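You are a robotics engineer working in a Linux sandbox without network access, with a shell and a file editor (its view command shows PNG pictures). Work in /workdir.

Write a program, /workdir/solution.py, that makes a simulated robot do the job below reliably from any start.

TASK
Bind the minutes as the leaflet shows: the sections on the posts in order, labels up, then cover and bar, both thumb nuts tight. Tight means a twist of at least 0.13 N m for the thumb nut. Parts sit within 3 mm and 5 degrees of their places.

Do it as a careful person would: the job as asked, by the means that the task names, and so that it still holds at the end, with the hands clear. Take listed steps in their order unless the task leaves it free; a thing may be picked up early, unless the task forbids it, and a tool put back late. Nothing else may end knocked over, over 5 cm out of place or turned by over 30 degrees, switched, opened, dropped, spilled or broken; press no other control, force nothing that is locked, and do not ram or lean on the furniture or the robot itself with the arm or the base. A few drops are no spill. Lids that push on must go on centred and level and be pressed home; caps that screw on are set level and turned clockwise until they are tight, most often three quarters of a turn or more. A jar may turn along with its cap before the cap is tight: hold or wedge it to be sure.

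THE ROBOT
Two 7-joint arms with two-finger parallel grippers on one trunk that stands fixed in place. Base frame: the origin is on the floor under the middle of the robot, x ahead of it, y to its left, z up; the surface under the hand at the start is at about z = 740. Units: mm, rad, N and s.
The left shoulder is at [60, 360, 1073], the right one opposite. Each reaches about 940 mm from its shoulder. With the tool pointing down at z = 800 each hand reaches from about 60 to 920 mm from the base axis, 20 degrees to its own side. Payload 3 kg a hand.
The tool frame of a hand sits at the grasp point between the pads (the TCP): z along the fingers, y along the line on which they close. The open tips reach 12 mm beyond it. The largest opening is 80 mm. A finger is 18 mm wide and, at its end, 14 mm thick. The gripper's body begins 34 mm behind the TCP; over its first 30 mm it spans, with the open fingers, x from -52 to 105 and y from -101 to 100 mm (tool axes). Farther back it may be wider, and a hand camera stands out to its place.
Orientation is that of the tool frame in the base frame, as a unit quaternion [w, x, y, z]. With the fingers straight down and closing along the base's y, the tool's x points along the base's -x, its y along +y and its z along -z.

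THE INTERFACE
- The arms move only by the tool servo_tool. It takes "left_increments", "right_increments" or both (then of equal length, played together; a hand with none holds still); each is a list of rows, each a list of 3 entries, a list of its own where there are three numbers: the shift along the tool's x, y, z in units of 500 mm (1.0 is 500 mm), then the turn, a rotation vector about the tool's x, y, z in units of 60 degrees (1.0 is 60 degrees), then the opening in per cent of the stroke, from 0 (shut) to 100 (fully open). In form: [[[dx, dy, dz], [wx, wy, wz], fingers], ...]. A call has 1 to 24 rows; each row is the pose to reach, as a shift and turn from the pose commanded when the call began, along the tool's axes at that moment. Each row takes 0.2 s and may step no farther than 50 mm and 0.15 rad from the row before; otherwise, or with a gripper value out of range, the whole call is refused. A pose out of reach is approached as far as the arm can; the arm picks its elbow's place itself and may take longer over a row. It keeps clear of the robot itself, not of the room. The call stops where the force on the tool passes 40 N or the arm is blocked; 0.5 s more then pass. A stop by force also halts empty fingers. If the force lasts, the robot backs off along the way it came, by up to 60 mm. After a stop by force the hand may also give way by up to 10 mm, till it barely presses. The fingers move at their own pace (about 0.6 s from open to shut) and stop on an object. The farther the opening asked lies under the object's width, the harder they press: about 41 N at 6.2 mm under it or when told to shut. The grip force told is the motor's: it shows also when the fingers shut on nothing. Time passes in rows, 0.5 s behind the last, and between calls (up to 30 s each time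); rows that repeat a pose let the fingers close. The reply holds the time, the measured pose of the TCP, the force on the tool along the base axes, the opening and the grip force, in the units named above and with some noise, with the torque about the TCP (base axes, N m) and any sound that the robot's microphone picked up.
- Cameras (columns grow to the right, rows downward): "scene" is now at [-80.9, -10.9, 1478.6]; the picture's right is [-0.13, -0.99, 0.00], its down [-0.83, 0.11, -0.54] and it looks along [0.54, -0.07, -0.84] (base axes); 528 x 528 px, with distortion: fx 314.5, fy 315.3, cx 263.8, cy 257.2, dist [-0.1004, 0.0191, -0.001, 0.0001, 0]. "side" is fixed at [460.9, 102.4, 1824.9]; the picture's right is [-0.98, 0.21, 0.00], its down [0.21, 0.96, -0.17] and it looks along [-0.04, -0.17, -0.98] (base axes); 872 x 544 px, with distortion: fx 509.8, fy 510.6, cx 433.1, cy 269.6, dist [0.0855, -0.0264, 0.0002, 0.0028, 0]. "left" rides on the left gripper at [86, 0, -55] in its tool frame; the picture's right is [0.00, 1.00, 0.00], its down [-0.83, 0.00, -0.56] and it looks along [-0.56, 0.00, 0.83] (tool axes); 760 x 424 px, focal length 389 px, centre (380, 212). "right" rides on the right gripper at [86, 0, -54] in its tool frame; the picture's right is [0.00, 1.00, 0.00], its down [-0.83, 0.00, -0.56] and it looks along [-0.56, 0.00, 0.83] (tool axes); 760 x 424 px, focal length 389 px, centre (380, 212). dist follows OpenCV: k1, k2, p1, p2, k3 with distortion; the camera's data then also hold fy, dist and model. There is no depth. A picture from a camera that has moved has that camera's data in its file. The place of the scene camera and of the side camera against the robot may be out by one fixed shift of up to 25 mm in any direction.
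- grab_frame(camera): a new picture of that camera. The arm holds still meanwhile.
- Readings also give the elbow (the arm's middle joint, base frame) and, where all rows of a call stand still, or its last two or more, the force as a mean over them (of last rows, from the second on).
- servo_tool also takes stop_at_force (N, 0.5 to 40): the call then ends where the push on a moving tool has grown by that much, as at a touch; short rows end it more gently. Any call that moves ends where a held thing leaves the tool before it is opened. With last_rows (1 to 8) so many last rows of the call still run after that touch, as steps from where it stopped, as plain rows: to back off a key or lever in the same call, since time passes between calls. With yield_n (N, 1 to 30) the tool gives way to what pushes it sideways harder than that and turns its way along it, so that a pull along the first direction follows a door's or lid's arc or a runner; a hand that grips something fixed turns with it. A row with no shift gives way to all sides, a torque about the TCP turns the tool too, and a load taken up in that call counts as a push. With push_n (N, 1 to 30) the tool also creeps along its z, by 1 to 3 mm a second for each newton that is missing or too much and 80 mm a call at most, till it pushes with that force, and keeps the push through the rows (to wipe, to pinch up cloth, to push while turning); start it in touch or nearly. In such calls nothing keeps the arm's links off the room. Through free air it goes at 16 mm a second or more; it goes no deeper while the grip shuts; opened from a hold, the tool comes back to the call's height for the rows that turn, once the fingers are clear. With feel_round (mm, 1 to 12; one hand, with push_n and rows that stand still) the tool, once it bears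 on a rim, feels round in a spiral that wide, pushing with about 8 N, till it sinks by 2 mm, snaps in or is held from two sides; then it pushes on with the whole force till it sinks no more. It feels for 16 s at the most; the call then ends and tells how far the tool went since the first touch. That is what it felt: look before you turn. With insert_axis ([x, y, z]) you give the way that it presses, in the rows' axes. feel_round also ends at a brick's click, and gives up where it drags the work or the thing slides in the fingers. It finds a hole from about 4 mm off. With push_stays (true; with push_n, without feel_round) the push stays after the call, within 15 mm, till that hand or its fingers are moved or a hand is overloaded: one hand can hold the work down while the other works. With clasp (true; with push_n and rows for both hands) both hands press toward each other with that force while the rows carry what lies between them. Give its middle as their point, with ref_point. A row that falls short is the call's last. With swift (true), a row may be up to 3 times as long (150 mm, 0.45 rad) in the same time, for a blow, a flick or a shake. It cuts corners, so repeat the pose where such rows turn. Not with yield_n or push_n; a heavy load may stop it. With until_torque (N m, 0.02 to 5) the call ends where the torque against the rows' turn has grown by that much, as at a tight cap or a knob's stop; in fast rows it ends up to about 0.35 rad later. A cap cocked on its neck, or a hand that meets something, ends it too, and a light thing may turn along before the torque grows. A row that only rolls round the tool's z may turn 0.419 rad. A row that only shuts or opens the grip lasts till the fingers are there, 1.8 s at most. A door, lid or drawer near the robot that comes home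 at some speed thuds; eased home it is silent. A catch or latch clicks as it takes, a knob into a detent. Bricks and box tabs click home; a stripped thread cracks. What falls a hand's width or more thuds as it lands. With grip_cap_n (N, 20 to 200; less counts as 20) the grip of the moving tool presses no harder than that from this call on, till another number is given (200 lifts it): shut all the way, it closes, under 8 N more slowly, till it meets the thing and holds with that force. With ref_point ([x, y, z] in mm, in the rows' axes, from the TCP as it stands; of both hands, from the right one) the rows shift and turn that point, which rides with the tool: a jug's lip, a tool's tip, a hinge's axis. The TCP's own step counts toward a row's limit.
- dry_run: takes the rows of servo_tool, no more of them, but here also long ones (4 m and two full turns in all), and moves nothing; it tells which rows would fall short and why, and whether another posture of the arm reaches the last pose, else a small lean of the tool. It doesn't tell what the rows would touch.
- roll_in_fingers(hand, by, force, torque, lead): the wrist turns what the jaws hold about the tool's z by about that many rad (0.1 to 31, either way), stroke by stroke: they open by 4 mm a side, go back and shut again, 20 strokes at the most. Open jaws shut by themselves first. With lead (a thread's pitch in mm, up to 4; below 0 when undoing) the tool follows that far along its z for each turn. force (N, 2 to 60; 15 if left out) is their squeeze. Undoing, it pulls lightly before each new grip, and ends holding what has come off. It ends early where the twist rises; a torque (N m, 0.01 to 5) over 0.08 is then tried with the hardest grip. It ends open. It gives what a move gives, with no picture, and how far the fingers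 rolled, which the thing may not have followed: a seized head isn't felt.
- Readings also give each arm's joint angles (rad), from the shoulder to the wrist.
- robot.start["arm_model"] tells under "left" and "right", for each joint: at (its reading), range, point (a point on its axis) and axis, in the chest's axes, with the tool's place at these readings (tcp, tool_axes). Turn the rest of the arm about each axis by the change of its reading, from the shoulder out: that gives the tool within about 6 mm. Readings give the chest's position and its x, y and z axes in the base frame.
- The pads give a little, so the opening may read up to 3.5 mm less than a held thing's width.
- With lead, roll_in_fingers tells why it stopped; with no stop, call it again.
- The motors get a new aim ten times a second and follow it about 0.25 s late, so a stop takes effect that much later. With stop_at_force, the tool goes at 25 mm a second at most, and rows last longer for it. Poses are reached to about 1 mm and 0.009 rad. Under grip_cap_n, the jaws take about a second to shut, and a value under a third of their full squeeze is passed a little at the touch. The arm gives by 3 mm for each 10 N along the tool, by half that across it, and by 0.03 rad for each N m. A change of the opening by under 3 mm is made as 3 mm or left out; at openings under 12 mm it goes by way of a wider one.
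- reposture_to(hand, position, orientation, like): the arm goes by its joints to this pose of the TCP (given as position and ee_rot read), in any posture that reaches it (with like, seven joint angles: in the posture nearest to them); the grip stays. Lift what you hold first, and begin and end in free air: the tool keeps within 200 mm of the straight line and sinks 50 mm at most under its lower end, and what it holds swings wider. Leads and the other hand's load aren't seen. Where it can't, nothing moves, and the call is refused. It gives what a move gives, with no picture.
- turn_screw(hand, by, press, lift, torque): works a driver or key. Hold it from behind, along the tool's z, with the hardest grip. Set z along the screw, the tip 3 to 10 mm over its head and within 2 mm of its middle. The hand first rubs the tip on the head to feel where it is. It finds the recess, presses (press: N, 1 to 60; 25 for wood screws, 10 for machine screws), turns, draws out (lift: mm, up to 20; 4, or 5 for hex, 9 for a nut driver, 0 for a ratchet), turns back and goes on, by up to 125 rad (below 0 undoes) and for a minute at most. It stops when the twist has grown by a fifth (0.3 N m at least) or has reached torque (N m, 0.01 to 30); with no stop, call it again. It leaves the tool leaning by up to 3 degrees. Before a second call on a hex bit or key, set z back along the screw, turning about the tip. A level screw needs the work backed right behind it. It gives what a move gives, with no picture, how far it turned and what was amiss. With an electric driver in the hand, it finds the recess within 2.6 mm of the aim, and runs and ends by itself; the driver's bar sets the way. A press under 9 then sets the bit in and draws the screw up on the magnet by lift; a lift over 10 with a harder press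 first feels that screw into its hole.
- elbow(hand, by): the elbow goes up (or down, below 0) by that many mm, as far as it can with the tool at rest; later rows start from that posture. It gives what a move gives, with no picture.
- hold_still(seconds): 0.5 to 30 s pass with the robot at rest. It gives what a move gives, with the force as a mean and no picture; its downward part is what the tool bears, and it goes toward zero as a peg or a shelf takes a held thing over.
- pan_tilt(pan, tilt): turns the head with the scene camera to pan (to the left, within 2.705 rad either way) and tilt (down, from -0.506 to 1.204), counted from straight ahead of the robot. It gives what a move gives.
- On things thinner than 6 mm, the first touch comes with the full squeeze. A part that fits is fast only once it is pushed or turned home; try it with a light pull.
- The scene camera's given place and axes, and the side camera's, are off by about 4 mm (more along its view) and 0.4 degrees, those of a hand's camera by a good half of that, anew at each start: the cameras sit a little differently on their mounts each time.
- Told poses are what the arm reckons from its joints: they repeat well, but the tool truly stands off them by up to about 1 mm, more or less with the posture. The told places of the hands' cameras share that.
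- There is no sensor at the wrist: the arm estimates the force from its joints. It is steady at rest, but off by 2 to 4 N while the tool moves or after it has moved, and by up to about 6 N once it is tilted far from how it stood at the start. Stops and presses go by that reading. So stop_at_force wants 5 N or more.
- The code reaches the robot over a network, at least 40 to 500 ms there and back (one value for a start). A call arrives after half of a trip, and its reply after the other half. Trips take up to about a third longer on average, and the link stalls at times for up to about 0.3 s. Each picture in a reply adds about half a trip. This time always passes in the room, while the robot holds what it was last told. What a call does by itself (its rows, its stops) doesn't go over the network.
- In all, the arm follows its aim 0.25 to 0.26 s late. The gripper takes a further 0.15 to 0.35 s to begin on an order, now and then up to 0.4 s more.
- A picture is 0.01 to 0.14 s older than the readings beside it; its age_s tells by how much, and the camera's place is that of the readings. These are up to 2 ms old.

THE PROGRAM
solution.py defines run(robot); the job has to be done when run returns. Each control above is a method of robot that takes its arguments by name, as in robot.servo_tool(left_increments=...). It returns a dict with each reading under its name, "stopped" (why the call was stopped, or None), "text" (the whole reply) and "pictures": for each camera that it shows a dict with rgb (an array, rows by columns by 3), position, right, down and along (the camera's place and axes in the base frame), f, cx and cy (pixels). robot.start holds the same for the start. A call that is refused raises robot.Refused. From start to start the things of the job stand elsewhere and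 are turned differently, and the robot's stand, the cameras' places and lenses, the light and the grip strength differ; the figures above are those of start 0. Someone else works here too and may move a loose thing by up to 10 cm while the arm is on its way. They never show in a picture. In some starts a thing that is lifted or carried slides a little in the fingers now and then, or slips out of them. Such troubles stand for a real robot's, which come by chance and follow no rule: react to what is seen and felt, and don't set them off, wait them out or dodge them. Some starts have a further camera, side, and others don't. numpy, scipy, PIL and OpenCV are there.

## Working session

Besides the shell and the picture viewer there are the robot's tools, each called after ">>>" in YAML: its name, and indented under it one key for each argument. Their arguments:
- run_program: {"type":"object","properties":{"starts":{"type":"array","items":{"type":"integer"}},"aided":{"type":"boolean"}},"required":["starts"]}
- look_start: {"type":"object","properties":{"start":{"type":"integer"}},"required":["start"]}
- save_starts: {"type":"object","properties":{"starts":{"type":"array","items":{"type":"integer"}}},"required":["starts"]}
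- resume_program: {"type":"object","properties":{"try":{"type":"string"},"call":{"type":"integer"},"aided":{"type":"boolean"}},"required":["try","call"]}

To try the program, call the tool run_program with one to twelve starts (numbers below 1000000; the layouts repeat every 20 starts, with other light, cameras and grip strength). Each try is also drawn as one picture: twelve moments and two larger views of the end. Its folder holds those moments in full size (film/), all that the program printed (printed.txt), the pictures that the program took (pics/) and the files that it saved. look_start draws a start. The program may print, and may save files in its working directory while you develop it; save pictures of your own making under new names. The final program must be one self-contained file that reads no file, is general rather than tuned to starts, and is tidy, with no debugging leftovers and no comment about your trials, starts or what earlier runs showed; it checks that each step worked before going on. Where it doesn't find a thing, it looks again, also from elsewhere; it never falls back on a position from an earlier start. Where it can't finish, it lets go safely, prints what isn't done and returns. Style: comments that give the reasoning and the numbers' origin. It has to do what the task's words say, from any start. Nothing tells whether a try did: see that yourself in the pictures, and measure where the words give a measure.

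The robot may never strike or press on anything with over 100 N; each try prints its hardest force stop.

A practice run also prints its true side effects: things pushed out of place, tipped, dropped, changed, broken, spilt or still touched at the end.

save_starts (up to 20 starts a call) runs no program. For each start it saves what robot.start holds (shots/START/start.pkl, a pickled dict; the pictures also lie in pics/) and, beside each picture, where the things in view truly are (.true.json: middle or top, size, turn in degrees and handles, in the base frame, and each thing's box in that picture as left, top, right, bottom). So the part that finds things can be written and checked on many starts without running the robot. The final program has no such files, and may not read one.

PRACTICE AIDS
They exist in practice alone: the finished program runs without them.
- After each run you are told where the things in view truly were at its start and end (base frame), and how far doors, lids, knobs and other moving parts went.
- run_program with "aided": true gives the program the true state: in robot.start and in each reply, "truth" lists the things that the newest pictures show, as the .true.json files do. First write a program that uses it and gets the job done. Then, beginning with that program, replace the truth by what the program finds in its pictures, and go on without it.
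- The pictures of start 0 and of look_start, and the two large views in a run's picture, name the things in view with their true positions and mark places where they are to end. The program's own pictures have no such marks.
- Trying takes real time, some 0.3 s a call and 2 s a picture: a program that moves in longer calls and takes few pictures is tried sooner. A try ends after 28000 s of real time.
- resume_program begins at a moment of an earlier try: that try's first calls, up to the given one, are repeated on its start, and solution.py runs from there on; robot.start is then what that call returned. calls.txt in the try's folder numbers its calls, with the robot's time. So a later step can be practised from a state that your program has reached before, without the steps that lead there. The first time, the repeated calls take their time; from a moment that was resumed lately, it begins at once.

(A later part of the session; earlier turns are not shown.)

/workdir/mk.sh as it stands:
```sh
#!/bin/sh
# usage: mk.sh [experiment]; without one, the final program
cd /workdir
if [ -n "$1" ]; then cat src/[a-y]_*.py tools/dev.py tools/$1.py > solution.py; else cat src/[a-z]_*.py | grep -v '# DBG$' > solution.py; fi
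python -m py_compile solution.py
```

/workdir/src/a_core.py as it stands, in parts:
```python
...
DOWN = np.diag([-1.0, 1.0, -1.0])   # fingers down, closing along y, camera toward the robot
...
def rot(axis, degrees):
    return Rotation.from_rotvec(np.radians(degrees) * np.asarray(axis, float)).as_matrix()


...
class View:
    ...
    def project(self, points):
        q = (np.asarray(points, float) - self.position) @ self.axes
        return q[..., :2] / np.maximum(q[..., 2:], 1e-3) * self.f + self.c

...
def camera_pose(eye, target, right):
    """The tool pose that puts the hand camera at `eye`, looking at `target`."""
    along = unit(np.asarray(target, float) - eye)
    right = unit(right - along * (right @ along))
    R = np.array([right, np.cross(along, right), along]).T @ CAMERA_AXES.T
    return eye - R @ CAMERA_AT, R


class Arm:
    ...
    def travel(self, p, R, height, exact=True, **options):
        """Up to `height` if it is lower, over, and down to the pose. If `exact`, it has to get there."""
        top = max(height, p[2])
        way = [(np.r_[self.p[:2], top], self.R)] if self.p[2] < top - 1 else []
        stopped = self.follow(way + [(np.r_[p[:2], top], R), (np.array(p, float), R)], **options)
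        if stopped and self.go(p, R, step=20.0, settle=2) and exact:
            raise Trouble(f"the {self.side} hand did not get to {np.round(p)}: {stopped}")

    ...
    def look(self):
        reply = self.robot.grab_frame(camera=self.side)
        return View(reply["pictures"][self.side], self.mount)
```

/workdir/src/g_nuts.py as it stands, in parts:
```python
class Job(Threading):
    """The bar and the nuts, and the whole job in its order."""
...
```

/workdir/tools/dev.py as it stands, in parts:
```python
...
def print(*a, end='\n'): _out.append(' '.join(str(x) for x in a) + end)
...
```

```bash
cd /workdir && cat src/g_nuts.py src/z_run.py; cat tools/dev.py tools/x6.py tools/x9.py tools/x10.py
```

```text
class Job(Threading):
    """The bar and the nuts, and the whole job in its order."""

    def set_down(self, spot):
        """Puts what the left hand holds down, with the TCP at `spot`."""
        hand = self.left
        hand.travel(spot + 12 * Z, hand.R, self.floor + LOW)
        hand.lift(-11.5, step=4.0, settle=1, stop_at_force=10)
        hand.release(hand.opening + 16)
        hand.lift(40)

    def sink_on_posts(self, touch):
        """Lowers the held part by 4.6 mm from `touch`, where it meets the tips' level. If it bears
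        on a tip instead, it feels round for the hole. Returns whether it is on."""
        hand = self.left
        hand.go(touch + 3 * Z, step=8.0, settle=2, stop_at_force=12)
        hand.go(touch - 4.6 * Z, step=1.0, settle=1, stop_at_force=12)
        print("sunk", hand.p_now - touch, hand.force)  # DBG
        if hand.p_now[2] > touch[2] - 2:
            hand.play([(hand.p, hand.R)] * 2, push_n=8, feel_round=4)
            hand.sync()
            print("felt", hand.p_now - touch, hand.reply["text"][-300:])  # DBG
        return hand.p_now[2] < touch[2] - 2

    # ------------------------------------------------------------ bar

    def see_pair(self, view, guess, find, reach):
        """The frame between two holes or tips that lie level at the height of `guess`, or None."""
        found = [find(view, point, reach) for point in guess.points(PAIR)]
        a, b = view.on_plane(np.array([pixel for pixel, _ in found]), guess.origin)
        print("pair", guess.local((a + b) / 2).round(1), round(np.linalg.norm(b - a), 1), [round(s, 2) for _, s in found])  # DBG
        if min(score for _, score in found) < 0.4 or abs(np.linalg.norm(b - a) - POST_GAP) > 1.5:
            return None
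        return Frame((a + b) / 2, np.degrees(np.arctan2(*(b - a)[1::-1])))

    def pick_bar(self):
        """Takes the bar between its holes. Returns the TCP's place in the bar's frame, or None."""
        hand = self.left
        hand.asked = BAR[1] + 14
        B = self.see_pair(self.look_close(self.bar.origin, self.bar.R @ DOWN), self.bar, find_hole, 5.0)
        if B is None:
            return None
        hand.go(B.at(0, 0, 20), B.R @ DOWN)
        hand.go(B.at(0, 0, 4.5), step=8.0, settle=3, stop_at_force=10)
        if not hand.grip(BAR[1]):
            hand.release(BAR[1] + 14)
            return None
        grip = B.local(hand.p_now) * [1, 0, 1]          # the closing fingers centre the bar
        hand.lift(70, step=15.0)
        return grip

    def lay_bar(self):
        hand = self.left
        for attempt in range(6):
            if attempt:
                self.find_bar()
                self.measure_posts()
            close = self.look_close(self.posts.origin, self.posts.R @ DOWN)
            self.posts = P = self.see_pair(close, self.posts, find_tip, 3.0) or self.posts
            try:
                grip = self.pick_bar()
                if grip is None:
                    continue
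                touch = P.at(*grip) + BAR_T * Z
                hand.travel(touch + 20 * Z, P.R @ DOWN, self.floor + LOW)
                if not self.sink_on_posts(touch):
                    self.set_down(self.rests.at(*grip))
                    continue
                hand.release(BAR[1] + 16)
                hand.lift(50)
            except Dropped:
                print("DROPPED")  # DBG
                pass                                    # it may have fallen on to the posts
            hand.asked = 80.0
            if self.bar_is_on():
                self.bar = None
                return
        raise Trouble("the bar did not go on the posts")

    def bar_is_on(self):
        view = self.measure_posts()
        strips = find_bars(view, self.floor + self.stack + BAR_T)
        return any(np.linalg.norm(self.posts.local(strip.origin)[:2]) < 5
                   and abs(strip.yaw - self.posts.yaw) < 4 for strip in strips)

    # ------------------------------------------------------------ nuts

    def pick_nut(self, top):
        """Takes a loose nut. Returns the way from its top to the TCP, or None."""
        hand, others = self.left, [other for other in self.nuts if other is not top]
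        R = next((R for R in self.nut_grips(top, others)[:25] if hand.reaches(top, R)), None)
        if R is None:
            raise Trouble("a thumb nut lies out of reach")
        hand.asked = 2 * NUT_R + 16
        top = self.see_nut(self.look_close(top, R), top)
        if top is None:
            return None
        hand.go(top + 20 * Z)
        hand.go(top + NUT_GRIP * Z, step=8.0, settle=3, stop_at_force=10)
        if not hand.grip(2 * NUT_R):
            hand.release(2 * NUT_R + 16)
            return None
        grip = hand.p_now - top
        grip -= R[:, 1] * (grip @ R[:, 1])              # the closing fingers centre the nut
        print("nut grip", hand.opening, grip, hand.reply["left_grasp_force"])  # DBG
        self.nuts = others
        hand.go(np.r_[hand.p[:2], self.floor + LOW], step=15.0)
        return grip

    def put_nut_aside(self, grip):
        """Sets the held nut down on the free board beyond the bar."""
        spots = [self.rests.at(x, y, NUT_H - BAR_TOP) for y in (100, 150) for x in (0, -65, 65)]
        spot = next(s for s in spots if all(np.linalg.norm(s - top) > 60 for top in self.nuts))
        self.set_down(spot + grip)
        self.nuts.append(spot)

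    def clear_nuts(self):
        """Moves nuts out of the back's way and from beside the bar's middle."""
        for _ in range(8):
            in_way = [top for top, (x, y, _) in zip(self.nuts, self.rests.local(self.nuts))
                      if (abs(x) < 135 and y < 0) or np.hypot(x, y) < 55]
            if not in_way:
                return
            try:
                grip = self.pick_nut(in_way[0])
                if grip is not None:
                    self.put_nut_aside(grip)
                    continue
            except Dropped:
                print("DROPPED")  # DBG
                pass
            self.find_nuts()
        raise Trouble("a thumb nut could not be moved out of the way")

    def set_nut(self, end):
        """Sets a nut on one post, where it sinks by 4.5 mm to the thread's start. Returns that tip."""
        hand = self.left
        for attempt in range(6):
            if attempt:
                self.measure_posts()
            if attempt or not self.nuts:
                self.find_nuts()
            try:
                grip = self.pick_nut(self.nuts[0])
                if grip is None:
                    continue
                tip = self.posts.points(PAIR)[end]
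                view = self.look_close(tip, hand.R)
                pixel, score = find_tip(view, tip, 4.0)
                print("tip", view.on_plane(pixel, tip) - tip, round(score, 2))  # DBG
                tip = view.on_plane(pixel, tip)
                if score > 0.4 and not hand.go(tip + grip + (NUT_H + 12) * Z):
                    if self.sink_on_posts(tip + grip + NUT_H * Z):
                        hand.release(2 * NUT_R + 14)
                        self.nut_on[end] = True
                        return tip
                self.put_nut_aside(grip)
            except Dropped:
                print("DROPPED")  # DBG
                continue
        raise Trouble("a thumb nut did not go on its post")

    def stroke(self, axis):
        """One clockwise stroke of 240 degrees about `axis`. So long a stroke keeps the loose binder
        from creeping away. Returns whether the nut was between the fingers."""
        hand = self.left

        def roll(*yaws):
            return hand.follow([(hand.p, self.home.R @ rot(Z, yaw) @ DOWN) for yaw in yaws], turn=0.4)
        if roll(-70, 50):
            return False
        # At 32 N the pads slip on the knurl at about 0.27 N m: well tight, and safe for the thread.
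        hand.fingers(0.0, grip_cap_n=32)
        if abs(hand.opening - 2 * NUT_R) > 4 or hand.go(axis) or roll(-70, -190):
            return False
        gripped = abs(hand.opening - 2 * NUT_R) < 4
        hand.fingers(2 * NUT_R + 14)
        return gripped

    def is_tight(self):
        """Single readings of the twist are too rough, so the robot's own test tries the nut."""
        hand = self.left
        hand.go(hand.p, self.home.R @ ACROSS, turn=0.4)
        hand.read(self.robot.roll_in_fingers(hand="left", by=1.0, force=20, torque=TIGHT + 0.04, lead=0.8))
        hand.sync()
        print("tight", hand.reply["stopped"], [l for l in hand.reply["text"].split("\n") if "rolled" in l])  # DBG
        return "rose to the torque" in (hand.reply["stopped"] or "")

    def screw_down(self, end, tip):
        """The thread takes six and a half turns, or ten strokes; from then on the nut is tried."""
        hand, strokes = self.left, 0
        above = (self.stack + BAR_T + NUT_H + 4.5 - POST_H) * Z     # the pads hold the nut all the way down
        hand.go(tip + above, self.home.R @ ACROSS, step=5.0)
        for _ in range(20):
            if self.stroke(tip + above):
                strokes += 1
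                if strokes >= 10 and self.is_tight():
                    self.leave_nut()
                    return
            else:
                hand.release(2 * NUT_R + 24)
                self.leave_nut()
                tip = self.see_set_nut(end)
                hand.asked = 2 * NUT_R + 14
                hand.travel(tip + above, self.home.R @ ACROSS, self.floor + LOW, step=15.0)
        raise Trouble("a thumb nut did not get tight")

    def leave_nut(self):
        hand = self.left
        hand.follow([(hand.p + 50 * Z, hand.R), (hand.p + 50 * Z, self.home.R @ ACROSS)], grip_cap_n=200)

    def see_set_nut(self, end):
        """Finds the binder anew, then the nut on one of its posts. Returns that post's tip."""
        self.find_binder()
        tip = self.posts.points(PAIR)[end]
        top = tip + 6 * Z                               # halfway between a loose nut's top and a tight one's
        view = self.look_from(self.left, top + 150 * Z, top, self.posts.R @ Y, self.floor + 200, settle=3)
        seen, score = fit_nut(view, top, 12.0)
        if score < 0.25:
            raise Trouble("a thumb nut is not on its post")
        self.posts = Frame(self.posts.origin + seen - top, self.posts.yaw)
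        return tip + seen - top

    # ------------------------------------------------------------ all of it

    def prepare(self):
        self.left.fingers(80.0)
        for _ in range(3):
            self.find_binder()
            if self.calibrate():
                break
        else:
            raise Trouble("the posts could not be measured")
        self.home = self.posts
        order = self.read_order()
        print(order)  # DBG
        self.find_bar()
        self.rests = self.bar
        self.find_nuts()
        self.clear_nuts()
        self.read_rack()
        self.measure_posts()
        return order

    def steps(self):
        """Does the job, and yields the name of each step when it is done."""
        for colour in self.prepare():
            print("---", colour)  # DBG
            self.bind(colour)
        yield "the sections"
        self.bind("navy")
        self.park(self.right)
        self.push_home()
        yield "the cover"
        self.lay_bar()
        yield "the bar"
        for end, name in enumerate(("the first thumb nut", "the second thumb nut")):
            self.screw_down(end, self.set_nut(end))
            yield name

    def clear_hands(self):
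        """Sets down what is still held where the hand is, opens, and moves both hands away."""
        for hand in (self.left, self.right):
            try:
                if hand.holding:
                    hand.go(np.r_[hand.p[:2], self.floor + FINGER_TIP], step=10.0, stop_at_force=6)
            except Dropped:
                pass
            hand.release(hand.opening + 16)
            self.park(hand)


def run(robot):
    job = Job(robot)
    left = ["the sections", "the cover", "the bar", "the first thumb nut", "the second thumb nut"]
    try:
        for step in job.steps():
            left.remove(step)
        print("The minutes are bound and both thumb nuts are tight.")
    except (Trouble, robot.Refused) as why:
        print(f"Stopped: {why}. Not done: {', '.join(left)}.")
    finally:
        try:
            job.clear_hands()
        except (Trouble, robot.Refused) as why:
            print(f"The hands may not be clear: {why}.")


import pickle, traceback
def save(job, tag):
    d = {k: v for k, v in job.__dict__.items() if k not in ('robot', 'left', 'right') and not callable(v)}
    enc = lambda v: ('F', v.origin, v.yaw) if isinstance(v, Frame) else {k: enc(x) for k, x in v.items()} if isinstance(v, dict) else tuple(enc(x) for x in v) if isinstance(v, tuple) else v
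    d = enc(d); d['arms'] = [(a.p, a.R, a.asked, a.mount) for a in (job.left, job.right)]
    pickle.dump(d, open(tag + '.pkl', 'wb'))
    print('saved', tag, 'clock', job.robot.hold_still(seconds=0.5)['clock'])
def restore(robot, path):
    job = Job(robot); d = pickle.load(open(path, 'rb'))
    dec = lambda v: (Frame(v[1], v[2]) if len(v) == 3 and isinstance(v[0], str) and v[0] == 'F' else tuple(dec(x) for x in v)) if isinstance(v, tuple) else {k: dec(x) for k, x in v.items()} if isinstance(v, dict) else v
    for a, s in zip((job.left, job.right), d.pop('arms')): a.p, a.R, a.asked, a.mount = s
    job.__dict__.update(dec(d))
    if hasattr(job, 'top'): job.tops = [job.top]
    return job
def T(arm, name):
    return [(t['centre'], t.get('yaw'), t.get('tilt'), t.get('foot_top_z')) for t in arm.reply.get('truth', []) if name in t['name']]
np.set_printoptions(precision=2, suppress=True, linewidth=200)
class Logged:
    def __init__(s, robot): s._r = robot; s.log = []; s.start = robot.start; s.Refused = robot.Refused; s.n = 0
    def __getattr__(s, name):
        f = getattr(s._r, name)
        def g(**kw):
            r = f(**kw); s.n += 1
            fr = traceback.extract_stack()[:-1]
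            where = [x.name for x in fr if x.name not in ('play', 'follow', 'go', 'travel', 'run', 'do', '<module>', 'lift', 'fingers', 'look')][-2:]
            s.log.append(dict(n=s.n, name=name, where=where, kw={k: v for k, v in kw.items() if 'incr' not in k}, reply={k: v for k, v in r.items() if k not in ('pictures',)}))
            if r.get('stopped') or 'sound' in r.get('text', '') or 'heard' in r.get('text', ''): print('!!', s.n, where[-1], str(r.get('stopped'))[:90], [l for l in r['text'].split('\n') if 'sound' in l or 'heard' in l])
            return r
        return g
    def dump(s): pickle.dump(s.log, open('log.pkl', 'wb'))
import builtins
_out = []
def print(*a, end='\n'): _out.append(' '.join(str(x) for x in a) + end)
def restore_any(robot):
    import glob
    best = None
    for f in glob.glob('/workdir/runs/*/end.pkl') + glob.glob('/workdir/runs/*/drop_*.pkl'):
        a = pickle.load(open(f, 'rb'))['arms']
        e = np.linalg.norm(a[0][0] - robot.start['left_position']) + np.linalg.norm(a[1][0] - robot.start['right_position'])
        if best is None or e < best[0]: best = e, f
    print('state', best)
    return restore(robot, best[1])
def finish(robot, tail=900):
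    robot.dump(); open('out.txt', 'w').write(''.join(_out)); builtins.print(''.join(_out)[-tail:])
def true_sheet(job, colour, reply=None):
    reply = reply or job.robot.log[-1]['reply']
    t = [x for x in reply.get('truth', []) if (colour if colour != 'navy' else 'cover') in x['name']]
    return t[0] if t else None
def run(robot):
    robot = Logged(robot); job = Job(robot)
    try:
        for s in job.steps(): print('STEP', s, robot.n)
        print('DONE')
        job.left.asked = 80.; job.left.travel(*job.watch_pose(), job.floor + 120); job.left.look()
    except Exception as e:
        print('FAILED at call', robot.n, traceback.format_exc()[-300:])
    try: save(job, 'end')
    except Exception as e: builtins.print(e)
    try: job.clear_hands()
    except Exception as e: print('clear', repr(e))
    robot.dump()
    open('out.txt', 'w').write(''.join(_out)); builtins.print(''.join(_out)[-300:])
def run(robot):
    robot = Logged(robot); job = Job(robot)
    rng = np.random.default_rng(int(np.sum(robot.start['pictures']['left']['rgb'].astype(np.int64))) % 2**31)
    hand = job.right; play = hand.play; st = dict(y=None); lines = []
    def play2(poses, openings=None, **o):
        if st['y'] is not None and hand.holding:
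            for n, (p, R) in enumerate(poses):
                tilt = np.degrees(angle_between(R, job.rack.R @ DOWN))
                if job.rack.local(p)[1] + tilt > st['y']:
                    lines.append(f"\n{st['c']} y{job.rack.local(p)[1]:.0f} t{tilt:.0f}"); st['y'] = None
                    m = min(len(poses), n + 4); hand.holding = False
                    play(poses[:m], [0.] * n + [20.] * (m - n))
                    save(job, 'drop_' + st['c']); lines.append(f'@{robot.n}')
                    raise Dropped
        return play(poses, openings, **o)
    hand.play = play2
    fs = job.find_sheet
    def find_sheet(colour):
        m, A, up = fs(colour); l = job.rack.local(m)
        lines.append(f"{'U' if up else 'D'}({l[1]:.0f},{l[2]:.0f},{np.degrees(np.arctan2(-A[1, 2], A[2, 2])):.0f})")
        return m, A, up
    job.find_sheet = find_sheet
    try:
        for i, colour in enumerate(job.prepare() + ['navy']):
            y0 = job.rack.local(job.slots[colour][0].origin)[1]
            st['c'] = job.colour = colour; st['y'] = rng.uniform(y0 + 5, 10 if y0 < -20 and rng.uniform() < .5 else 215) - 20 * (i != 2)
            st['y'] = max(st['y'], y0 + 4)
            job.bind(colour); lines.append('ok')
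    except Exception as e:
        lines.append(f'FAILED {robot.n} ' + traceback.format_exc()[-150:])
    save(job, 'end')
    finish(robot, 1); builtins.print(' '.join(lines), ''.join(_out).count('HOOK FAILED'), 'hook fails')
def brief():
    keep = ('sheet', 'label', 'off', 'touch', 'tipped', 'HOOK', 'DROP', 'BOUND', 'FAIL', 'edge', 'Trouble', '  File', 'fell', 'NO ')
    L = ''.join(_out).split('\n')
    return '\n'.join(l.replace('stopped in row', '').replace('(right hand)', '') for l in L if l.startswith(keep) or 'Error' in l or 'Trouble' in l)
def run(robot):
    robot = Logged(robot); job = restore_any(robot)
    c = getattr(job, 'colour', None) or [c for c in ('orange', 'purple', 'blue', 'green', 'yellow', 'red', 'navy') if c in job.slots][0]
    try:
        job.right.holding = False
        job.bind(c, 1); print('BOUND', c, robot.n)
    except Exception as e:
        print('FAILED at call', robot.n, traceback.format_exc()[-400:])
    finish(robot, 1); builtins.print(brief()[-1200:])
```

```bash
cd /workdir && ./mk.sh x6 && echo BUILT && ls runs | tail -5
```

```text
BUILT
056_start118
057_start118
058_start115
059_start119
060_start119
```

>>> run_program:
  starts: [310,311,318,305,315,300]

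```text
start 310: the program ran to its end; ended at 766 s after 362 calls; force stops 0; side effects: none; picture: runs/061_start310/film.png
truly, at the start (base frame, mm): orange section middle [408.0, -118.0, 829.0], turned 40.0 degrees; purple section middle [408.0, -235.0, 829.0], turned 39.0 degrees; blue section middle [408.0, -40.0, 829.0], turned 39.0 degrees; green section middle [408.0, -157.0, 829.0], turned 38.0 degrees; yellow section middle [408.0, -79.0, 829.0], turned 37.0 degrees; red section middle [408.0, -196.0, 829.0], turned 37.0 degrees; binder cover middle [408.0, -274.0, 825.0], turned -53.0 degrees; clamp bar middle [418.0, 310.0, 763.0], turned -90.0 degrees; thumb nut middle [382.0, 487.0, 756.0], turned -35.0 degrees; thumb nut middle [418.0, 257.0, 756.0], turned 144.0 degrees; binder leaflet middle [668.0, 167.0, 873.0], turned -89.0 degrees; loudspeaker middle [713.0, -450.0, 816.0], turned -90.0 degrees; binder back middle [423.0, 120.0, 774.0], turned -90.0 degrees; white plug middle [585.0, -454.0, 747.0], turned -90.0 degrees; binding board middle [388.0, 100.0, 764.0], turned -90.0 degrees; white lead middle [494.0, -490.0, 743.0]
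truly, at the end (base frame, mm): orange section middle [423.0, 117.0, 755.0], turned -90.0 degrees; purple section middle [423.0, 117.0, 760.0], turned -90.0 degrees; blue section middle [423.0, 117.0, 765.0], turned -90.0 degrees; green section middle [422.0, 117.0, 770.0], turned -90.0 degrees; yellow section middle [423.0, 117.0, 775.0], turned -90.0 degrees; red section middle [422.0, 116.0, 780.0], turned -90.0 degrees; binder cover middle [422.0, 122.0, 784.0], turned -90.0 degrees; clamp bar middle [422.0, 185.0, 787.0], turned -90.0 degrees; thumb nut middle [382.0, 185.0, 796.0], turned 149.0 degrees; thumb nut middle [462.0, 185.0, 796.0], turned -82.0 degrees; white lead middle [494.0, -490.0, 743.0]; white plug middle [585.0, -454.0, 747.0], turned -90.0 degrees; white plug middle [585.0, -526.0, 747.0], turned -90.0 degrees; loudspeaker middle [713.0, -450.0, 816.0], turned -90.0 degrees
0.    2.2 ] 20.9
tip [-0.92  2.    0.  ] 0.61
sunk [-0.76 -0.22 -4.61] [ 1.   0.5 -1. ]
!! 354 is_tight the twist at the wrist rose to the torque asked for []
tight the twist at the wrist rose to the torque asked for ['fingers rolled: 0.035']
STEP the second thumb nut 355
DONE
saved end clock 756.9

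start 311: the program ran to its end; ended at 705 s after 355 calls; force stops 0; side effects: none; picture: runs/061_start311/film.png
truly, at the start (base frame, mm): orange section middle [458.0, -118.0, 829.0], turned 40.0 degrees; purple section middle [458.0, -235.0, 829.0], turned 40.0 degrees; blue section middle [458.0, -40.0, 829.0], turned 39.0 degrees; green section middle [458.0, -157.0, 829.0], turned 38.0 degrees; yellow section middle [458.0, -79.0, 829.0], turned 38.0 degrees; red section middle [458.0, -196.0, 829.0], turned 37.0 degrees; binder cover middle [458.0, -274.0, 825.0], turned -53.0 degrees; clamp bar middle [468.0, 310.0, 763.0], turned -90.0 degrees; thumb nut middle [560.0, 374.0, 756.0], turned 86.0 degrees; thumb nut middle [341.0, 393.0, 756.0], turned 44.0 degrees; binder leaflet middle [741.0, 137.0, 873.0], turned -91.0 degrees; binder back middle [473.0, 120.0, 774.0], turned -90.0 degrees; loudspeaker middle [763.0, -450.0, 816.0], turned -90.0 degrees; white plug middle [635.0, -454.0, 747.0], turned -90.0 degrees; binding board middle [438.0, 100.0, 764.0], turned -90.0 degrees; white lead middle [544.0, -490.0, 743.0]
truly, at the end (base frame, mm): orange section middle [474.0, 113.0, 755.0], turned -89.0 degrees; purple section middle [474.0, 113.0, 760.0], turned -89.0 degrees; blue section middle [473.0, 113.0, 765.0], turned -89.0 degrees; green section middle [474.0, 113.0, 770.0], turned -89.0 degrees; yellow section middle [473.0, 113.0, 775.0], turned -89.0 degrees; red section middle [473.0, 113.0, 780.0], turned -89.0 degrees; binder cover middle [474.0, 119.0, 784.0], turned -89.0 degrees; clamp bar middle [473.0, 181.0, 787.0], turned -89.0 degrees; thumb nut middle [433.0, 181.0, 796.0], turned -86.0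 degrees; thumb nut middle [513.0, 182.0, 796.0], turned 159.0 degrees; white lead middle [544.0, -490.0, 743.0]; white plug middle [635.0, -454.0, 747.0], turned -90.0 degrees; white plug middle [635.0, -526.0, 747.0], turned -90.0 degrees
ool changed by as much as was asked; the c []
sunk [ 0.46  0.55 -4.48] [-0.5  0.2  2.2]
!! 347 is_tight the twist at the wrist rose to the torque asked for []
tight the twist at the wrist rose to the torque asked for ['fingers rolled: 0.035']
STEP the second thumb nut 348
DONE
saved end clock 695.3

start 318: the program ran to its end; ended at 809 s after 360 calls; force stops 0; side effects: none; picture: runs/061_start318/film.png
truly, at the start (base frame, mm): orange section middle [458.0, -118.0, 829.0], turned 37.0 degrees; purple section middle [458.0, -235.0, 829.0], turned 36.0 degrees; blue section middle [458.0, -40.0, 829.0], turned 36.0 degrees; green section middle [458.0, -157.0, 829.0], turned 35.0 degrees; yellow section middle [458.0, -79.0, 829.0], turned 35.0 degrees; red section middle [458.0, -196.0, 829.0], turned 34.0 degrees; binder cover middle [458.0, -274.0, 825.0], turned -49.0 degrees; clamp bar middle [468.0, 310.0, 763.0], turned -90.0 degrees; thumb nut middle [452.0, 436.0, 756.0], turned -20.0 degrees; thumb nut middle [538.0, 351.0, 756.0], turned -36.0 degrees; binder back middle [473.0, 120.0, 774.0], turned -90.0 degrees; white plug middle [635.0, -454.0, 747.0], turned -90.0 degrees; white lead middle [544.0, -490.0, 743.0]; binder leaflet middle [741.0, 52.0, 873.0], turned -94.0 degrees; binding board middle [438.0, 100.0, 764.0], turned -90.0 degrees; loudspeaker middle [763.0, -450.0, 816.0], turned -90.0 degrees
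truly, at the end (base frame, mm): orange section middle [472.0, 117.0, 755.0], turned -89.0 degrees; purple section middle [472.0, 116.0, 760.0], turned -90.0 degrees; blue section middle [473.0, 116.0, 765.0], turned -89.0 degrees; green section middle [473.0, 116.0, 770.0], turned -89.0 degrees; yellow section middle [472.0, 116.0, 775.0], turned -89.0 degrees; red section middle [472.0, 116.0, 780.0], turned -89.0 degrees; binder cover middle [472.0, 122.0, 784.0], turned -89.0 degrees; clamp bar middle [472.0, 185.0, 787.0], turned -89.0 degrees; thumb nut middle [511.0, 185.0, 796.0], turned -176.0 degrees; thumb nut middle [431.0, 184.0, 796.0], turned -145.0 degrees; white lead middle [544.0, -490.0, 743.0]; white plug middle [635.0, -454.0, 747.0], turned -90.0 degrees; white plug middle [635.0, -526.0, 747.0], turned -90.0 degrees
0.    2.4 ] 22.0
tip [-0.43 -0.83  0.  ] 0.56
sunk [-0.42  0.1  -4.39] [ 0.6 -2.6  3.5]
!! 352 is_tight the twist at the wrist rose to the torque asked for []
tight the twist at the wrist rose to the torque asked for ['fingers rolled: 0.035']
STEP the second thumb nut 353
DONE
saved end clock 799.7

start 305: the program ran to its end; ended at 654 s after 373 calls; force stops 0; side effects: none; picture: runs/061_start305/film.png
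truly, at the start (base frame, mm): orange section middle [558.0, -168.0, 829.0], turned 41.0 degrees; purple section middle [558.0, -285.0, 829.0], turned 40.0 degrees; blue section middle [558.0, -90.0, 829.0], turned 39.0 degrees; green section middle [558.0, -207.0, 829.0], turned 39.0 degrees; yellow section middle [558.0, -129.0, 829.0], turned 38.0 degrees; red section middle [558.0, -246.0, 829.0], turned 37.0 degrees; binder cover middle [558.0, -324.0, 825.0], turned -57.0 degrees; clamp bar middle [568.0, 260.0, 763.0], turned -90.0 degrees; thumb nut middle [589.0, 191.0, 756.0], turned -16.0 degrees; thumb nut middle [439.0, 163.0, 756.0], turned -99.0 degrees; binder leaflet middle [858.0, -2.0, 873.0], turned -83.0 degrees; binder back middle [573.0, 70.0, 774.0], turned -90.0 degrees; binding board middle [538.0, 50.0, 764.0], turned -90.0 degrees
truly, at the end (base frame, mm): orange section middle [574.0, 63.0, 755.0], turned -89.0 degrees; purple section middle [574.0, 63.0, 760.0], turned -89.0 degrees; blue section middle [574.0, 63.0, 765.0], turned -89.0 degrees; green section middle [574.0, 64.0, 770.0], turned -89.0 degrees; yellow section middle [574.0, 64.0, 775.0], turned -89.0 degrees; red section middle [574.0, 64.0, 780.0], turned -89.0 degrees; binder cover middle [574.0, 69.0, 784.0], turned -89.0 degrees; clamp bar middle [573.0, 131.0, 787.0], turned -89.0 degrees; thumb nut middle [533.0, 131.0, 796.0], turned 164.0 degrees; thumb nut middle [613.0, 132.0, 796.0], turned 41.0 degrees; white lead middle [644.0, -540.0, 743.0]
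 0.   2.6 ] 20.7
tip [-1.21  0.13  0.  ] 0.55
sunk [ 0.51  0.63 -4.6 ] [-0.5  3.3  2.7]
!! 365 is_tight the twist at the wrist rose to the torque asked for []
tight the twist at the wrist rose to the torque asked for ['fingers rolled: 0.035']
STEP the second thumb nut 366
DONE
saved end clock 646.2

start 315: the program ran to its end; ended at 714 s after 363 calls; force stops 0; side effects: none; picture: runs/061_start315/film.png
truly, at the start (base frame, mm): orange section middle [608.0, -168.0, 829.0], turned 44.0 degrees; purple section middle [608.0, -285.0, 829.0], turned 43.0 degrees; blue section middle [608.0, -90.0, 829.0], turned 42.0 degrees; green section middle [608.0, -207.0, 829.0], turned 42.0 degrees; yellow section middle [608.0, -129.0, 829.0], turned 41.0 degrees; red section middle [608.0, -246.0, 829.0], turned 40.0 degrees; binder cover middle [608.0, -324.0, 825.0], turned -55.0 degrees; clamp bar middle [618.0, 260.0, 763.0], turned -90.0 degrees; thumb nut middle [605.0, 342.0, 756.0], turned 69.0 degrees; thumb nut middle [525.0, 402.0, 756.0], turned 100.0 degrees; binder back middle [623.0, 70.0, 774.0], turned -90.0 degrees; binder leaflet middle [906.0, 130.0, 873.0], turned -89.0 degrees; binding board middle [588.0, 50.0, 764.0], turned -90.0 degrees; white lead middle [694.0, -540.0, 743.0]; white plug middle [785.0, -504.0, 747.0], turned -90.0 degrees
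truly, at the end (base frame, mm): orange section middle [621.0, 68.0, 755.0], turned -90.0 degrees; purple section middle [621.0, 68.0, 760.0], turned -90.0 degrees; blue section middle [622.0, 68.0, 765.0], turned -90.0 degrees; green section middle [622.0, 68.0, 770.0], turned -90.0 degrees; yellow section middle [621.0, 67.0, 775.0], turned -90.0 degrees; red section middle [621.0, 67.0, 780.0], turned -90.0 degrees; binder cover middle [621.0, 73.0, 784.0], turned -90.0 degrees; clamp bar middle [621.0, 136.0, 787.0], turned -90.0 degrees; thumb nut middle [581.0, 136.0, 796.0], turned -99.0 degrees; thumb nut middle [661.0, 136.0, 796.0], turned -142.0 degrees
 0.   3.  ] 39.9
tip [-1.11  1.42  0.  ] 0.61
sunk [-0.21 -0.37 -4.68] [ 0.6 -0.8  1.6]
!! 355 is_tight the twist at the wrist rose to the torque asked for []
tight the twist at the wrist rose to the torque asked for ['fingers rolled: 0.035']
STEP the second thumb nut 356
DONE
saved end clock 705.5

start 300: the program ran to its end; ended at 412 s after 253 calls; force stops 0; side effects: none; picture: runs/061_start300/film.png
truly, at the start (base frame, mm): orange section middle [408.0, -268.0, 829.0], turned 41.0 degrees; purple section middle [408.0, -385.0, 829.0], turned 40.0 degrees; blue section middle [408.0, -190.0, 829.0], turned 40.0 degrees; green section middle [408.0, -307.0, 829.0], turned 39.0 degrees; yellow section middle [408.0, -229.0, 829.0], turned 38.0 degrees; red section middle [408.0, -346.0, 829.0], turned 38.0 degrees; binder cover middle [408.0, -424.0, 825.0], turned -52.0 degrees; clamp bar middle [418.0, 160.0, 763.0], turned -90.0 degrees; thumb nut middle [484.0, 328.0, 756.0], turned 1.0 degrees; thumb nut middle [319.0, 235.0, 756.0], turned 61.0 degrees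; binder leaflet middle [715.0, -41.0, 873.0], turned -79.0 degrees; binding board middle [388.0, -50.0, 764.0], turned -90.0 degrees; binder back middle [423.0, -30.0, 774.0], turned -90.0 degrees; white lead middle [494.0, -640.0, 743.0]; white plug middle [585.0, -604.0, 747.0], turned -90.0 degrees
truly, at the end (base frame, mm): orange section middle [422.0, -36.0, 755.0], turned -90.0 degrees; purple section middle [423.0, -36.0, 760.0], turned -90.0 degrees; blue section middle [423.0, -36.0, 765.0], turned -90.0 degrees; green section middle [423.0, -36.0, 770.0], turned -90.0 degrees; yellow section middle [423.0, -37.0, 775.0], turned -90.0 degrees; red section middle [422.0, -37.0, 780.0], turned -90.0 degrees; binder cover middle [423.0, -31.0, 784.0], turned -90.0 degrees; clamp bar middle [423.0, 57.0, 751.0], turned 90.0 degrees; thumb nut middle [484.0, 328.0, 756.0], turned 0.0 degrees; thumb nut middle [319.0, 235.0, 756.0], turned 61.0 degrees; white lead middle [494.0, -640.0, 743.0]; white plug middle [585.0, -604.0, 747.0], turned -90.0 degrees; white plug middle [585.0, -676.0, 747.0], turned -90.0 degrees; loudspeaker middle [713.0, -600.0, 816.0], turned -90.0 degrees
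nt('STEP', s, robot.n)
             ~~~~~~~~~^^
  File "solution.py", line 1501, in steps
    self.lay_bar()
    ~~~~~~~~~~~~^^
  File "solution.py", line 1324, in lay_bar
    raise Trouble("the bar did not go on the posts")
<run_path>.Trouble: the bar did not go on the posts

saved end clock 403.8
```

```bash
cd /workdir && tail -70 runs/061_start300/out.txt; ls runs/061_start300/pics | tail -30
```

```text
posts [ 0.1  0.2 -0.1] -0.18 [0.64, 0.7]
holes [0.1 1.7 3.8] [ 0.1  0.7 -0.2] 0.24 0.57 [-0.3  0.2 -3.1]
holes [ 0.2 -1.3 -3.1] [ 0.3  0.5 -0.2] 0.04 0.62 [ 0.4  3.6 -3. ]
posts [-0.  -0.3  0.2] 0.11 [0.69, 0.72]
flat [-0.46 -0.39] 0.21 1.0
--- yellow
posts [0.  0.2 0.2] -0.1 [0.68, 0.72]
edge [ 0. -1.  0.] 0.75
holes [-1.9 -9.5 19.9] [-1.9 -1.4 -0.1] 0.31 0.6 [ 0.2  0.1 -2. ]
posts [0.  0.1 0.1] -0.44 [0.64, 0.72]
holes [-0.1  0.3  3.8] [-0.1 -0.7 -0.2] -0.21 0.67 [-0.1  0.8 -2. ]
holes [ 0.1 -0.4 -2.5] [0.1 1.4 0.4] -0.14 0.71 [ 0.8  4.9 -2. ]
posts [-0.1 -0.1  0.3] 0.24 [0.66, 0.63]
flat [ 0.13 -0.82] 0.21 1.0
--- red
posts [0.  0.2 0.4] -0.04 [0.65, 0.63]
edge [ 0. -3.  0.] 0.75
holes [-0.7 -9.4 19.2] [-0.7 -1.4 -0.8] 0.23 0.57 [ 0.   0.3 -2.7]
posts [ 0.1  0.1 -0.4] -0.22 [0.63, 0.65]
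holes [0.2 1.2 4.1] [0.2 0.2 0.1] 0.08 0.56 [ 0.1  0.6 -2.7]
holes [-0.1 -0.8 -3. ] [-0.1  1.  -0.1] 0.22 0.57 [ 0.2  4.1 -1.1]
posts [-0.1 -0.3 -0. ] 0.44 [0.66, 0.69]
flat [ 0.72 -0.09] 0.21 1.0
STEP the sections 167
posts [0.2 0.2 0.2] -0.06 [0.68, 0.69]
edge [ 0. -1.  0.] 0.65
holes [-1.7 -9.1 17.9] [-1.8 -1.1 -2.1] 0.31 0.64 [ 0.2  0.3 -2.6]
posts [ 0.1  0.1 -0.1] -0.48 [0.57, 0.69]
holes [-1.1  1.2  5.4] [-1.1  0.2  1.4] 0.33 0.58 [-0.8 -0.1 -2.6]
holes [0.4 2.2 4.1] [0.5 1.2 0.1] -0.43 0.6 [-0.7 -0.4 -2.7]
holes [-0.2 -1.4 -3.4] [-0.2  0.4 -0.5] 0.21 0.69 [-0.7  4.  -1.3]
posts [-0.3 -0.3 -0. ] 0.59 [0.74, 0.77]
flat [-0.07  0.14] 0.21 1.0
posts [-0.7 -0.1  0. ] -0.41 [0.77, 0.76]
STEP the cover 197
pair [ 0.1 -0.4  0. ] 80.1 [0.63, 0.76]
pair [-0.2  0.1  0. ] 79.9 [0.53, 0.7]
!! 206 lay_bar stopped in row 5 (left hand): the held thing left the tool; the commanded pose is now the  []
DROPPED
posts [0.  0.4 0.1] -0.15 [0.72, 0.77]
strip [420.54  60.36 764.5 ] -0.23493194580078125 [0.71, 0.74]
posts [ 0.  -0.1  0.1] 0.22 [0.71, 0.79]
pair [ 0.1 -0.1  0. ] 80.1 [0.65, 0.75]
pair [-4.6 -3.6  0. ] 72.0 [0.85, 0.37]
strip [420.59  61.75 764.5 ] 0.8877562880516052 [0.7, 0.72]
posts [-0.3  0.2  0.2] -0.1 [0.72, 0.76]
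pair [ 0.6 -0.3  0. ] 80.3 [0.64, 0.72]
pair [-2.4 -4.4  0. ] 76.7 [0.75, 0.27]
strip [420.24  60.77 764.5 ] -0.090850830078125 [0.74, 0.73]
posts [-0.4  0.8 -0. ] -0.01 [0.72, 0.76]
pair [-0.1 -0.7  0. ] 80.1 [0.63, 0.72]
pair [-4.5 -4.1  0. ] 72.0 [0.79, 0.4]
strip [420.73  60.07 764.5 ] -0.4788818359375 [0.72, 0.73]
posts [-0.1  0.1 -0.1] 0.02 [0.72, 0.79]
pair [-0.  -0.3  0. ] 80.0 [0.66, 0.72]
pair [-4.7 -3.5  0. ] 72.0 [0.78, 0.31]
strip [420.32  60.01 764.5 ] -0.38897705078125 [0.71, 0.69]
posts [0.2 0.7 0.1] -0.05 [0.73, 0.79]
pair [-0.2 -0.8  0. ] 80.1 [0.67, 0.74]
pair [-4.5 -3.3  0. ] 72.0 [0.78, 0.41]
FAILED at call 248 r s in job.steps(): print('STEP', s, robot.n)
             ~~~~~~~~~^^
  File "solution.py", line 1501, in steps
    self.lay_bar()
    ~~~~~~~~~~~~^^
  File "solution.py", line 1324, in lay_bar
    raise Trouble("the bar did not go on the posts")
<run_path>.Trouble: the bar did not go on the posts

saved end clock 403.8
256_left.json
256_left.png
258_left.json
258_left.png
261_left.json
261_left.png
263_left.json
263_left.png
265_left.json
265_left.png
267_left.json
267_left.png
269_left.json
269_left.png
271_left.json
271_left.png
274_left.json
274_left.png
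276_left.json
276_left.png
278_left.json
278_left.png
280_left.json
280_left.png
282_left.json
282_left.png
284_left.json
284_left.png
286_left.json
286_left.png
```

View /workdir/runs/061_start300/film.png

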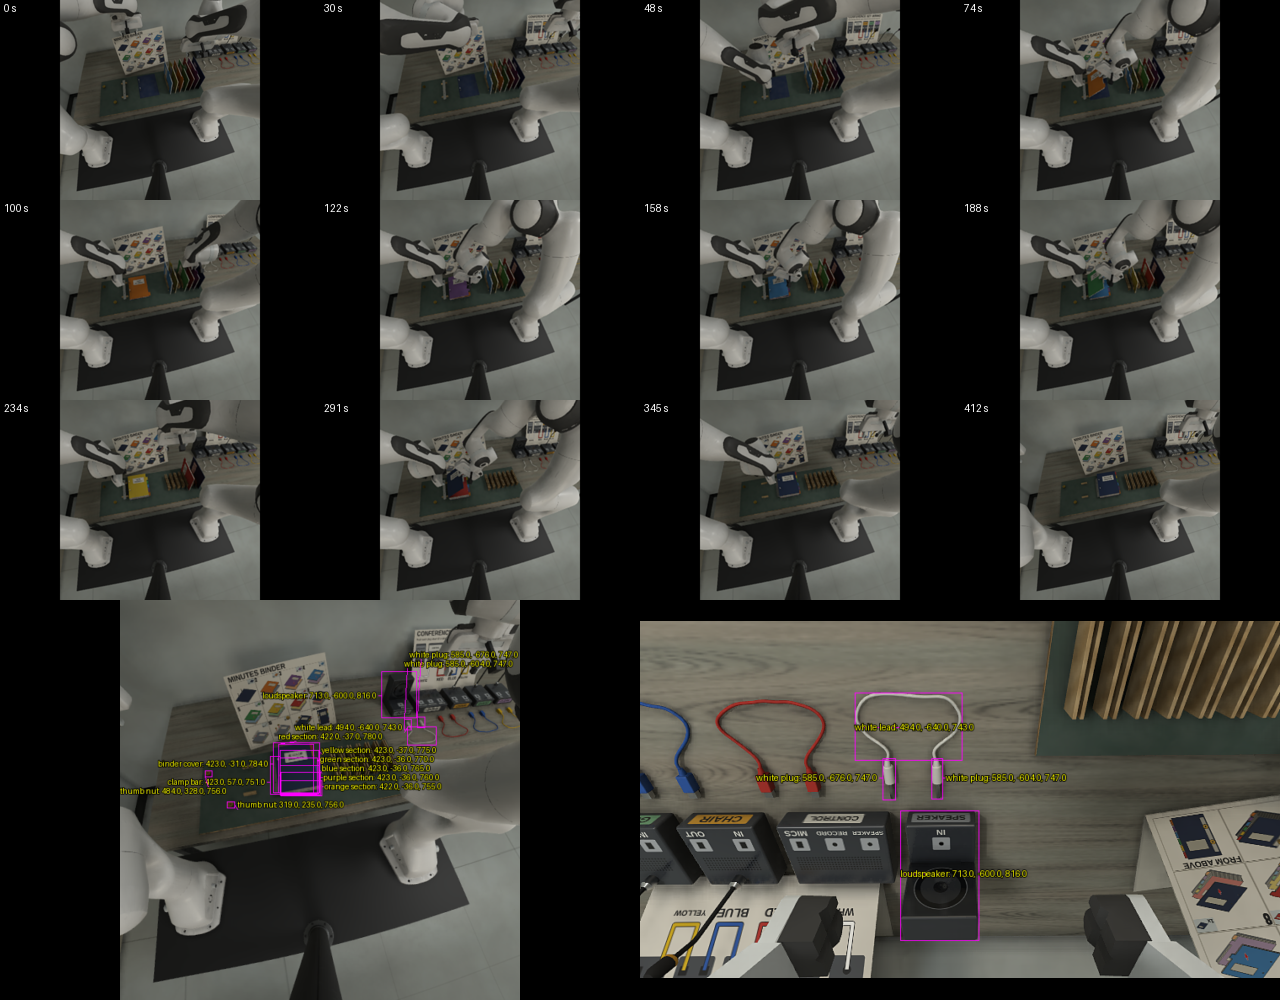

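```bash
cd /workdir && ls runs/061_start300/pics | grep png | tail -26 | tr '\n' ' '; sed -n 195,225p runs/061_start300/calls.txt | cut -c1-200; cat tools/mont.py
```

```text
219_left.png 225_left.png 231_left.png 233_left.png 236_left.png 243_left.png 245_left.png 248_left.png 250_left.png 252_left.png 254_left.png 256_left.png 258_left.png 261_left.png 263_left.png 265_left.png 267_left.png 269_left.png 271_left.png 274_left.png 276_left.png 278_left.png 280_left.png 282_left.png 284_left.png 286_left.png 195 315.6 s servo_tool
196 317.6 s servo_tool
197 317.6 s grab_frame
198 321.8 s servo_tool
199 321.8 s grab_frame
200 324.1 s servo_tool
201 324.1 s grab_frame
202 324.9 s servo_tool
203 326.7 s servo_tool
204 328.4 s servo_tool
205 330.0 s servo_tool
206 331.5 s servo_tool
207 335.9 s servo_tool
208 335.9 s grab_frame
209 340.7 s servo_tool
210 340.8 s grab_frame
211 344.8 s servo_tool
212 344.8 s grab_frame
213 349.0 s servo_tool
214 349.0 s grab_frame
215 350.6 s servo_tool
216 350.8 s grab_frame
217 353.8 s servo_tool
218 353.9 s grab_frame
219 357.9 s servo_tool
220 357.9 s grab_frame
221 362.1 s servo_tool
222 362.1 s grab_frame
223 363.7 s servo_tool
224 363.8 s grab_frame
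225 366.8 s servo_tool
import sys
from PIL import Image
import numpy as np
# usage: mont.py out cols gain files...
out,cols,gain=sys.argv[1],int(sys.argv[2]),float(sys.argv[3]); fs=sys.argv[4:]
ims=[Image.open(f).convert('RGB') for f in fs]
w=max(i.width for i in ims);h=max(i.height for i in ims)
W=Image.new('RGB',(w*cols,h*((len(ims)+cols-1)//cols)))
for k,i in enumerate(ims):
    a=np.array(i)
    a=(255*(a/255.)**(1/gain)).astype(np.uint8)
    W.paste(Image.fromarray(a),((k%cols)*w,(k//cols)*h))
W.save(out)
```

```bash
cd /workdir/runs/061_start300/pics && python ../../../tools/mont.py /workdir/tmp/m.png 2 1.4 233_left.png 236_left.png 243_left.png 245_left.png 248_left.png 252_left.png
```

```text
(no output)
```

View /workdir/tmp/m.png

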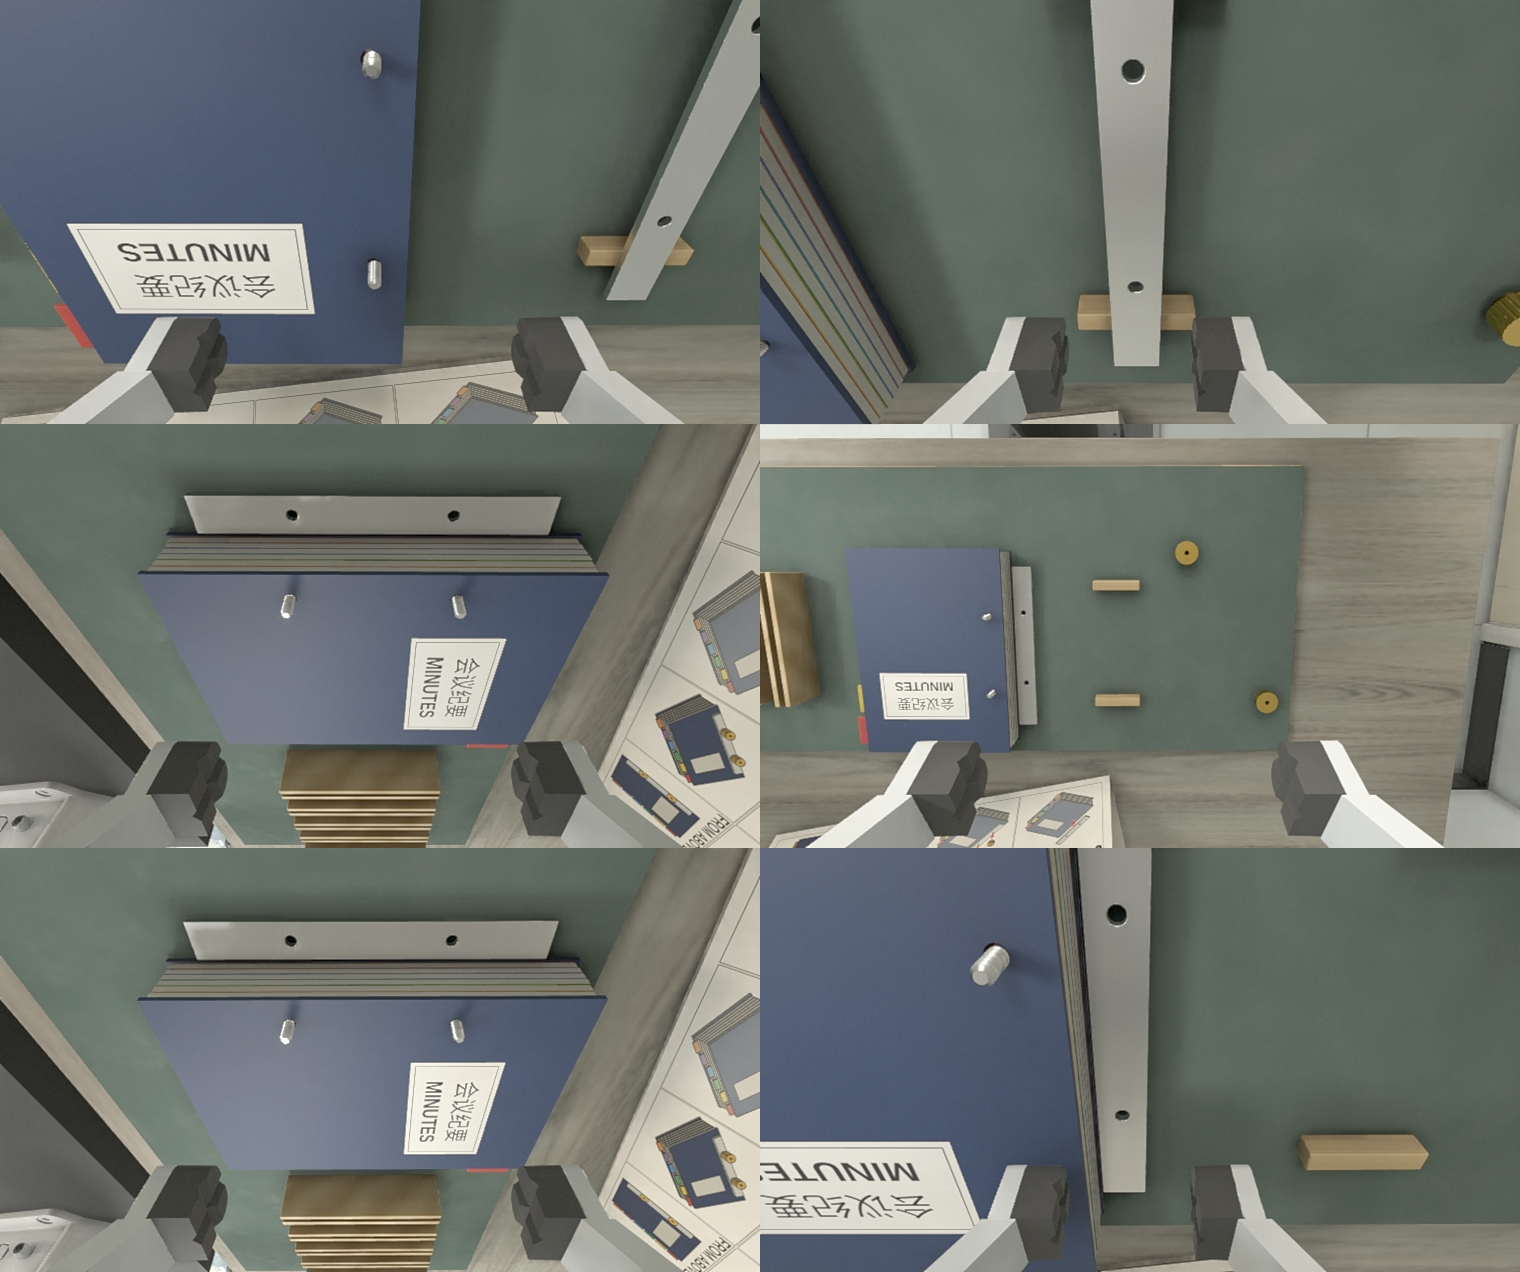

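```bash
cd /workdir && cat > tools/x12.py <<'EOF'
def run(robot):
    job = Job(robot); L, R = job.left, job.right
    p = np.array([450., -150, 1100])
    for i, (yaw, op) in enumerate(((0, 34), (-90, 34))):
        R.asked = op
        R.travel(p, rot(Z, yaw) @ DOWN, 1100, settle=3)
        eye = p + [0, 330, 34]
        L.travel(*camera_pose(eye, p + [0, 0, 34], -X), 1150, exact=False, settle=3)
        v = L.look()
        im = np.array(v.rgb, np.uint8).copy()
        im = cv2.resize(im, None, fx=2, fy=2, interpolation=cv2.INTER_CUBIC)
        for h in (-12, 0, 20, 34, 44, 54, 64):
            a, b = (v.project(R.p_now + [x, 0, h]) * 2 + .5 for x in (-120, 120))
            cv2.line(im, tuple(a.astype(int)), tuple(b.astype(int)), (255, 0, 0), 1)
        for x in range(-120, 121, 20):
            a, b = (v.project(R.p_now + [x, 0, h]) * 2 + .5 for h in (-12, 64))
            cv2.line(im, tuple(a.astype(int)), tuple(b.astype(int)), (0, 200, 0), 1)
        cv2.imwrite(f'hand{i}.png', im[..., ::-1])
        builtins.print(v.position, v.axes[:, 2], R.p_now)
EOF
./mk.sh x12 && echo BUILT
```

```text
BUILT
```

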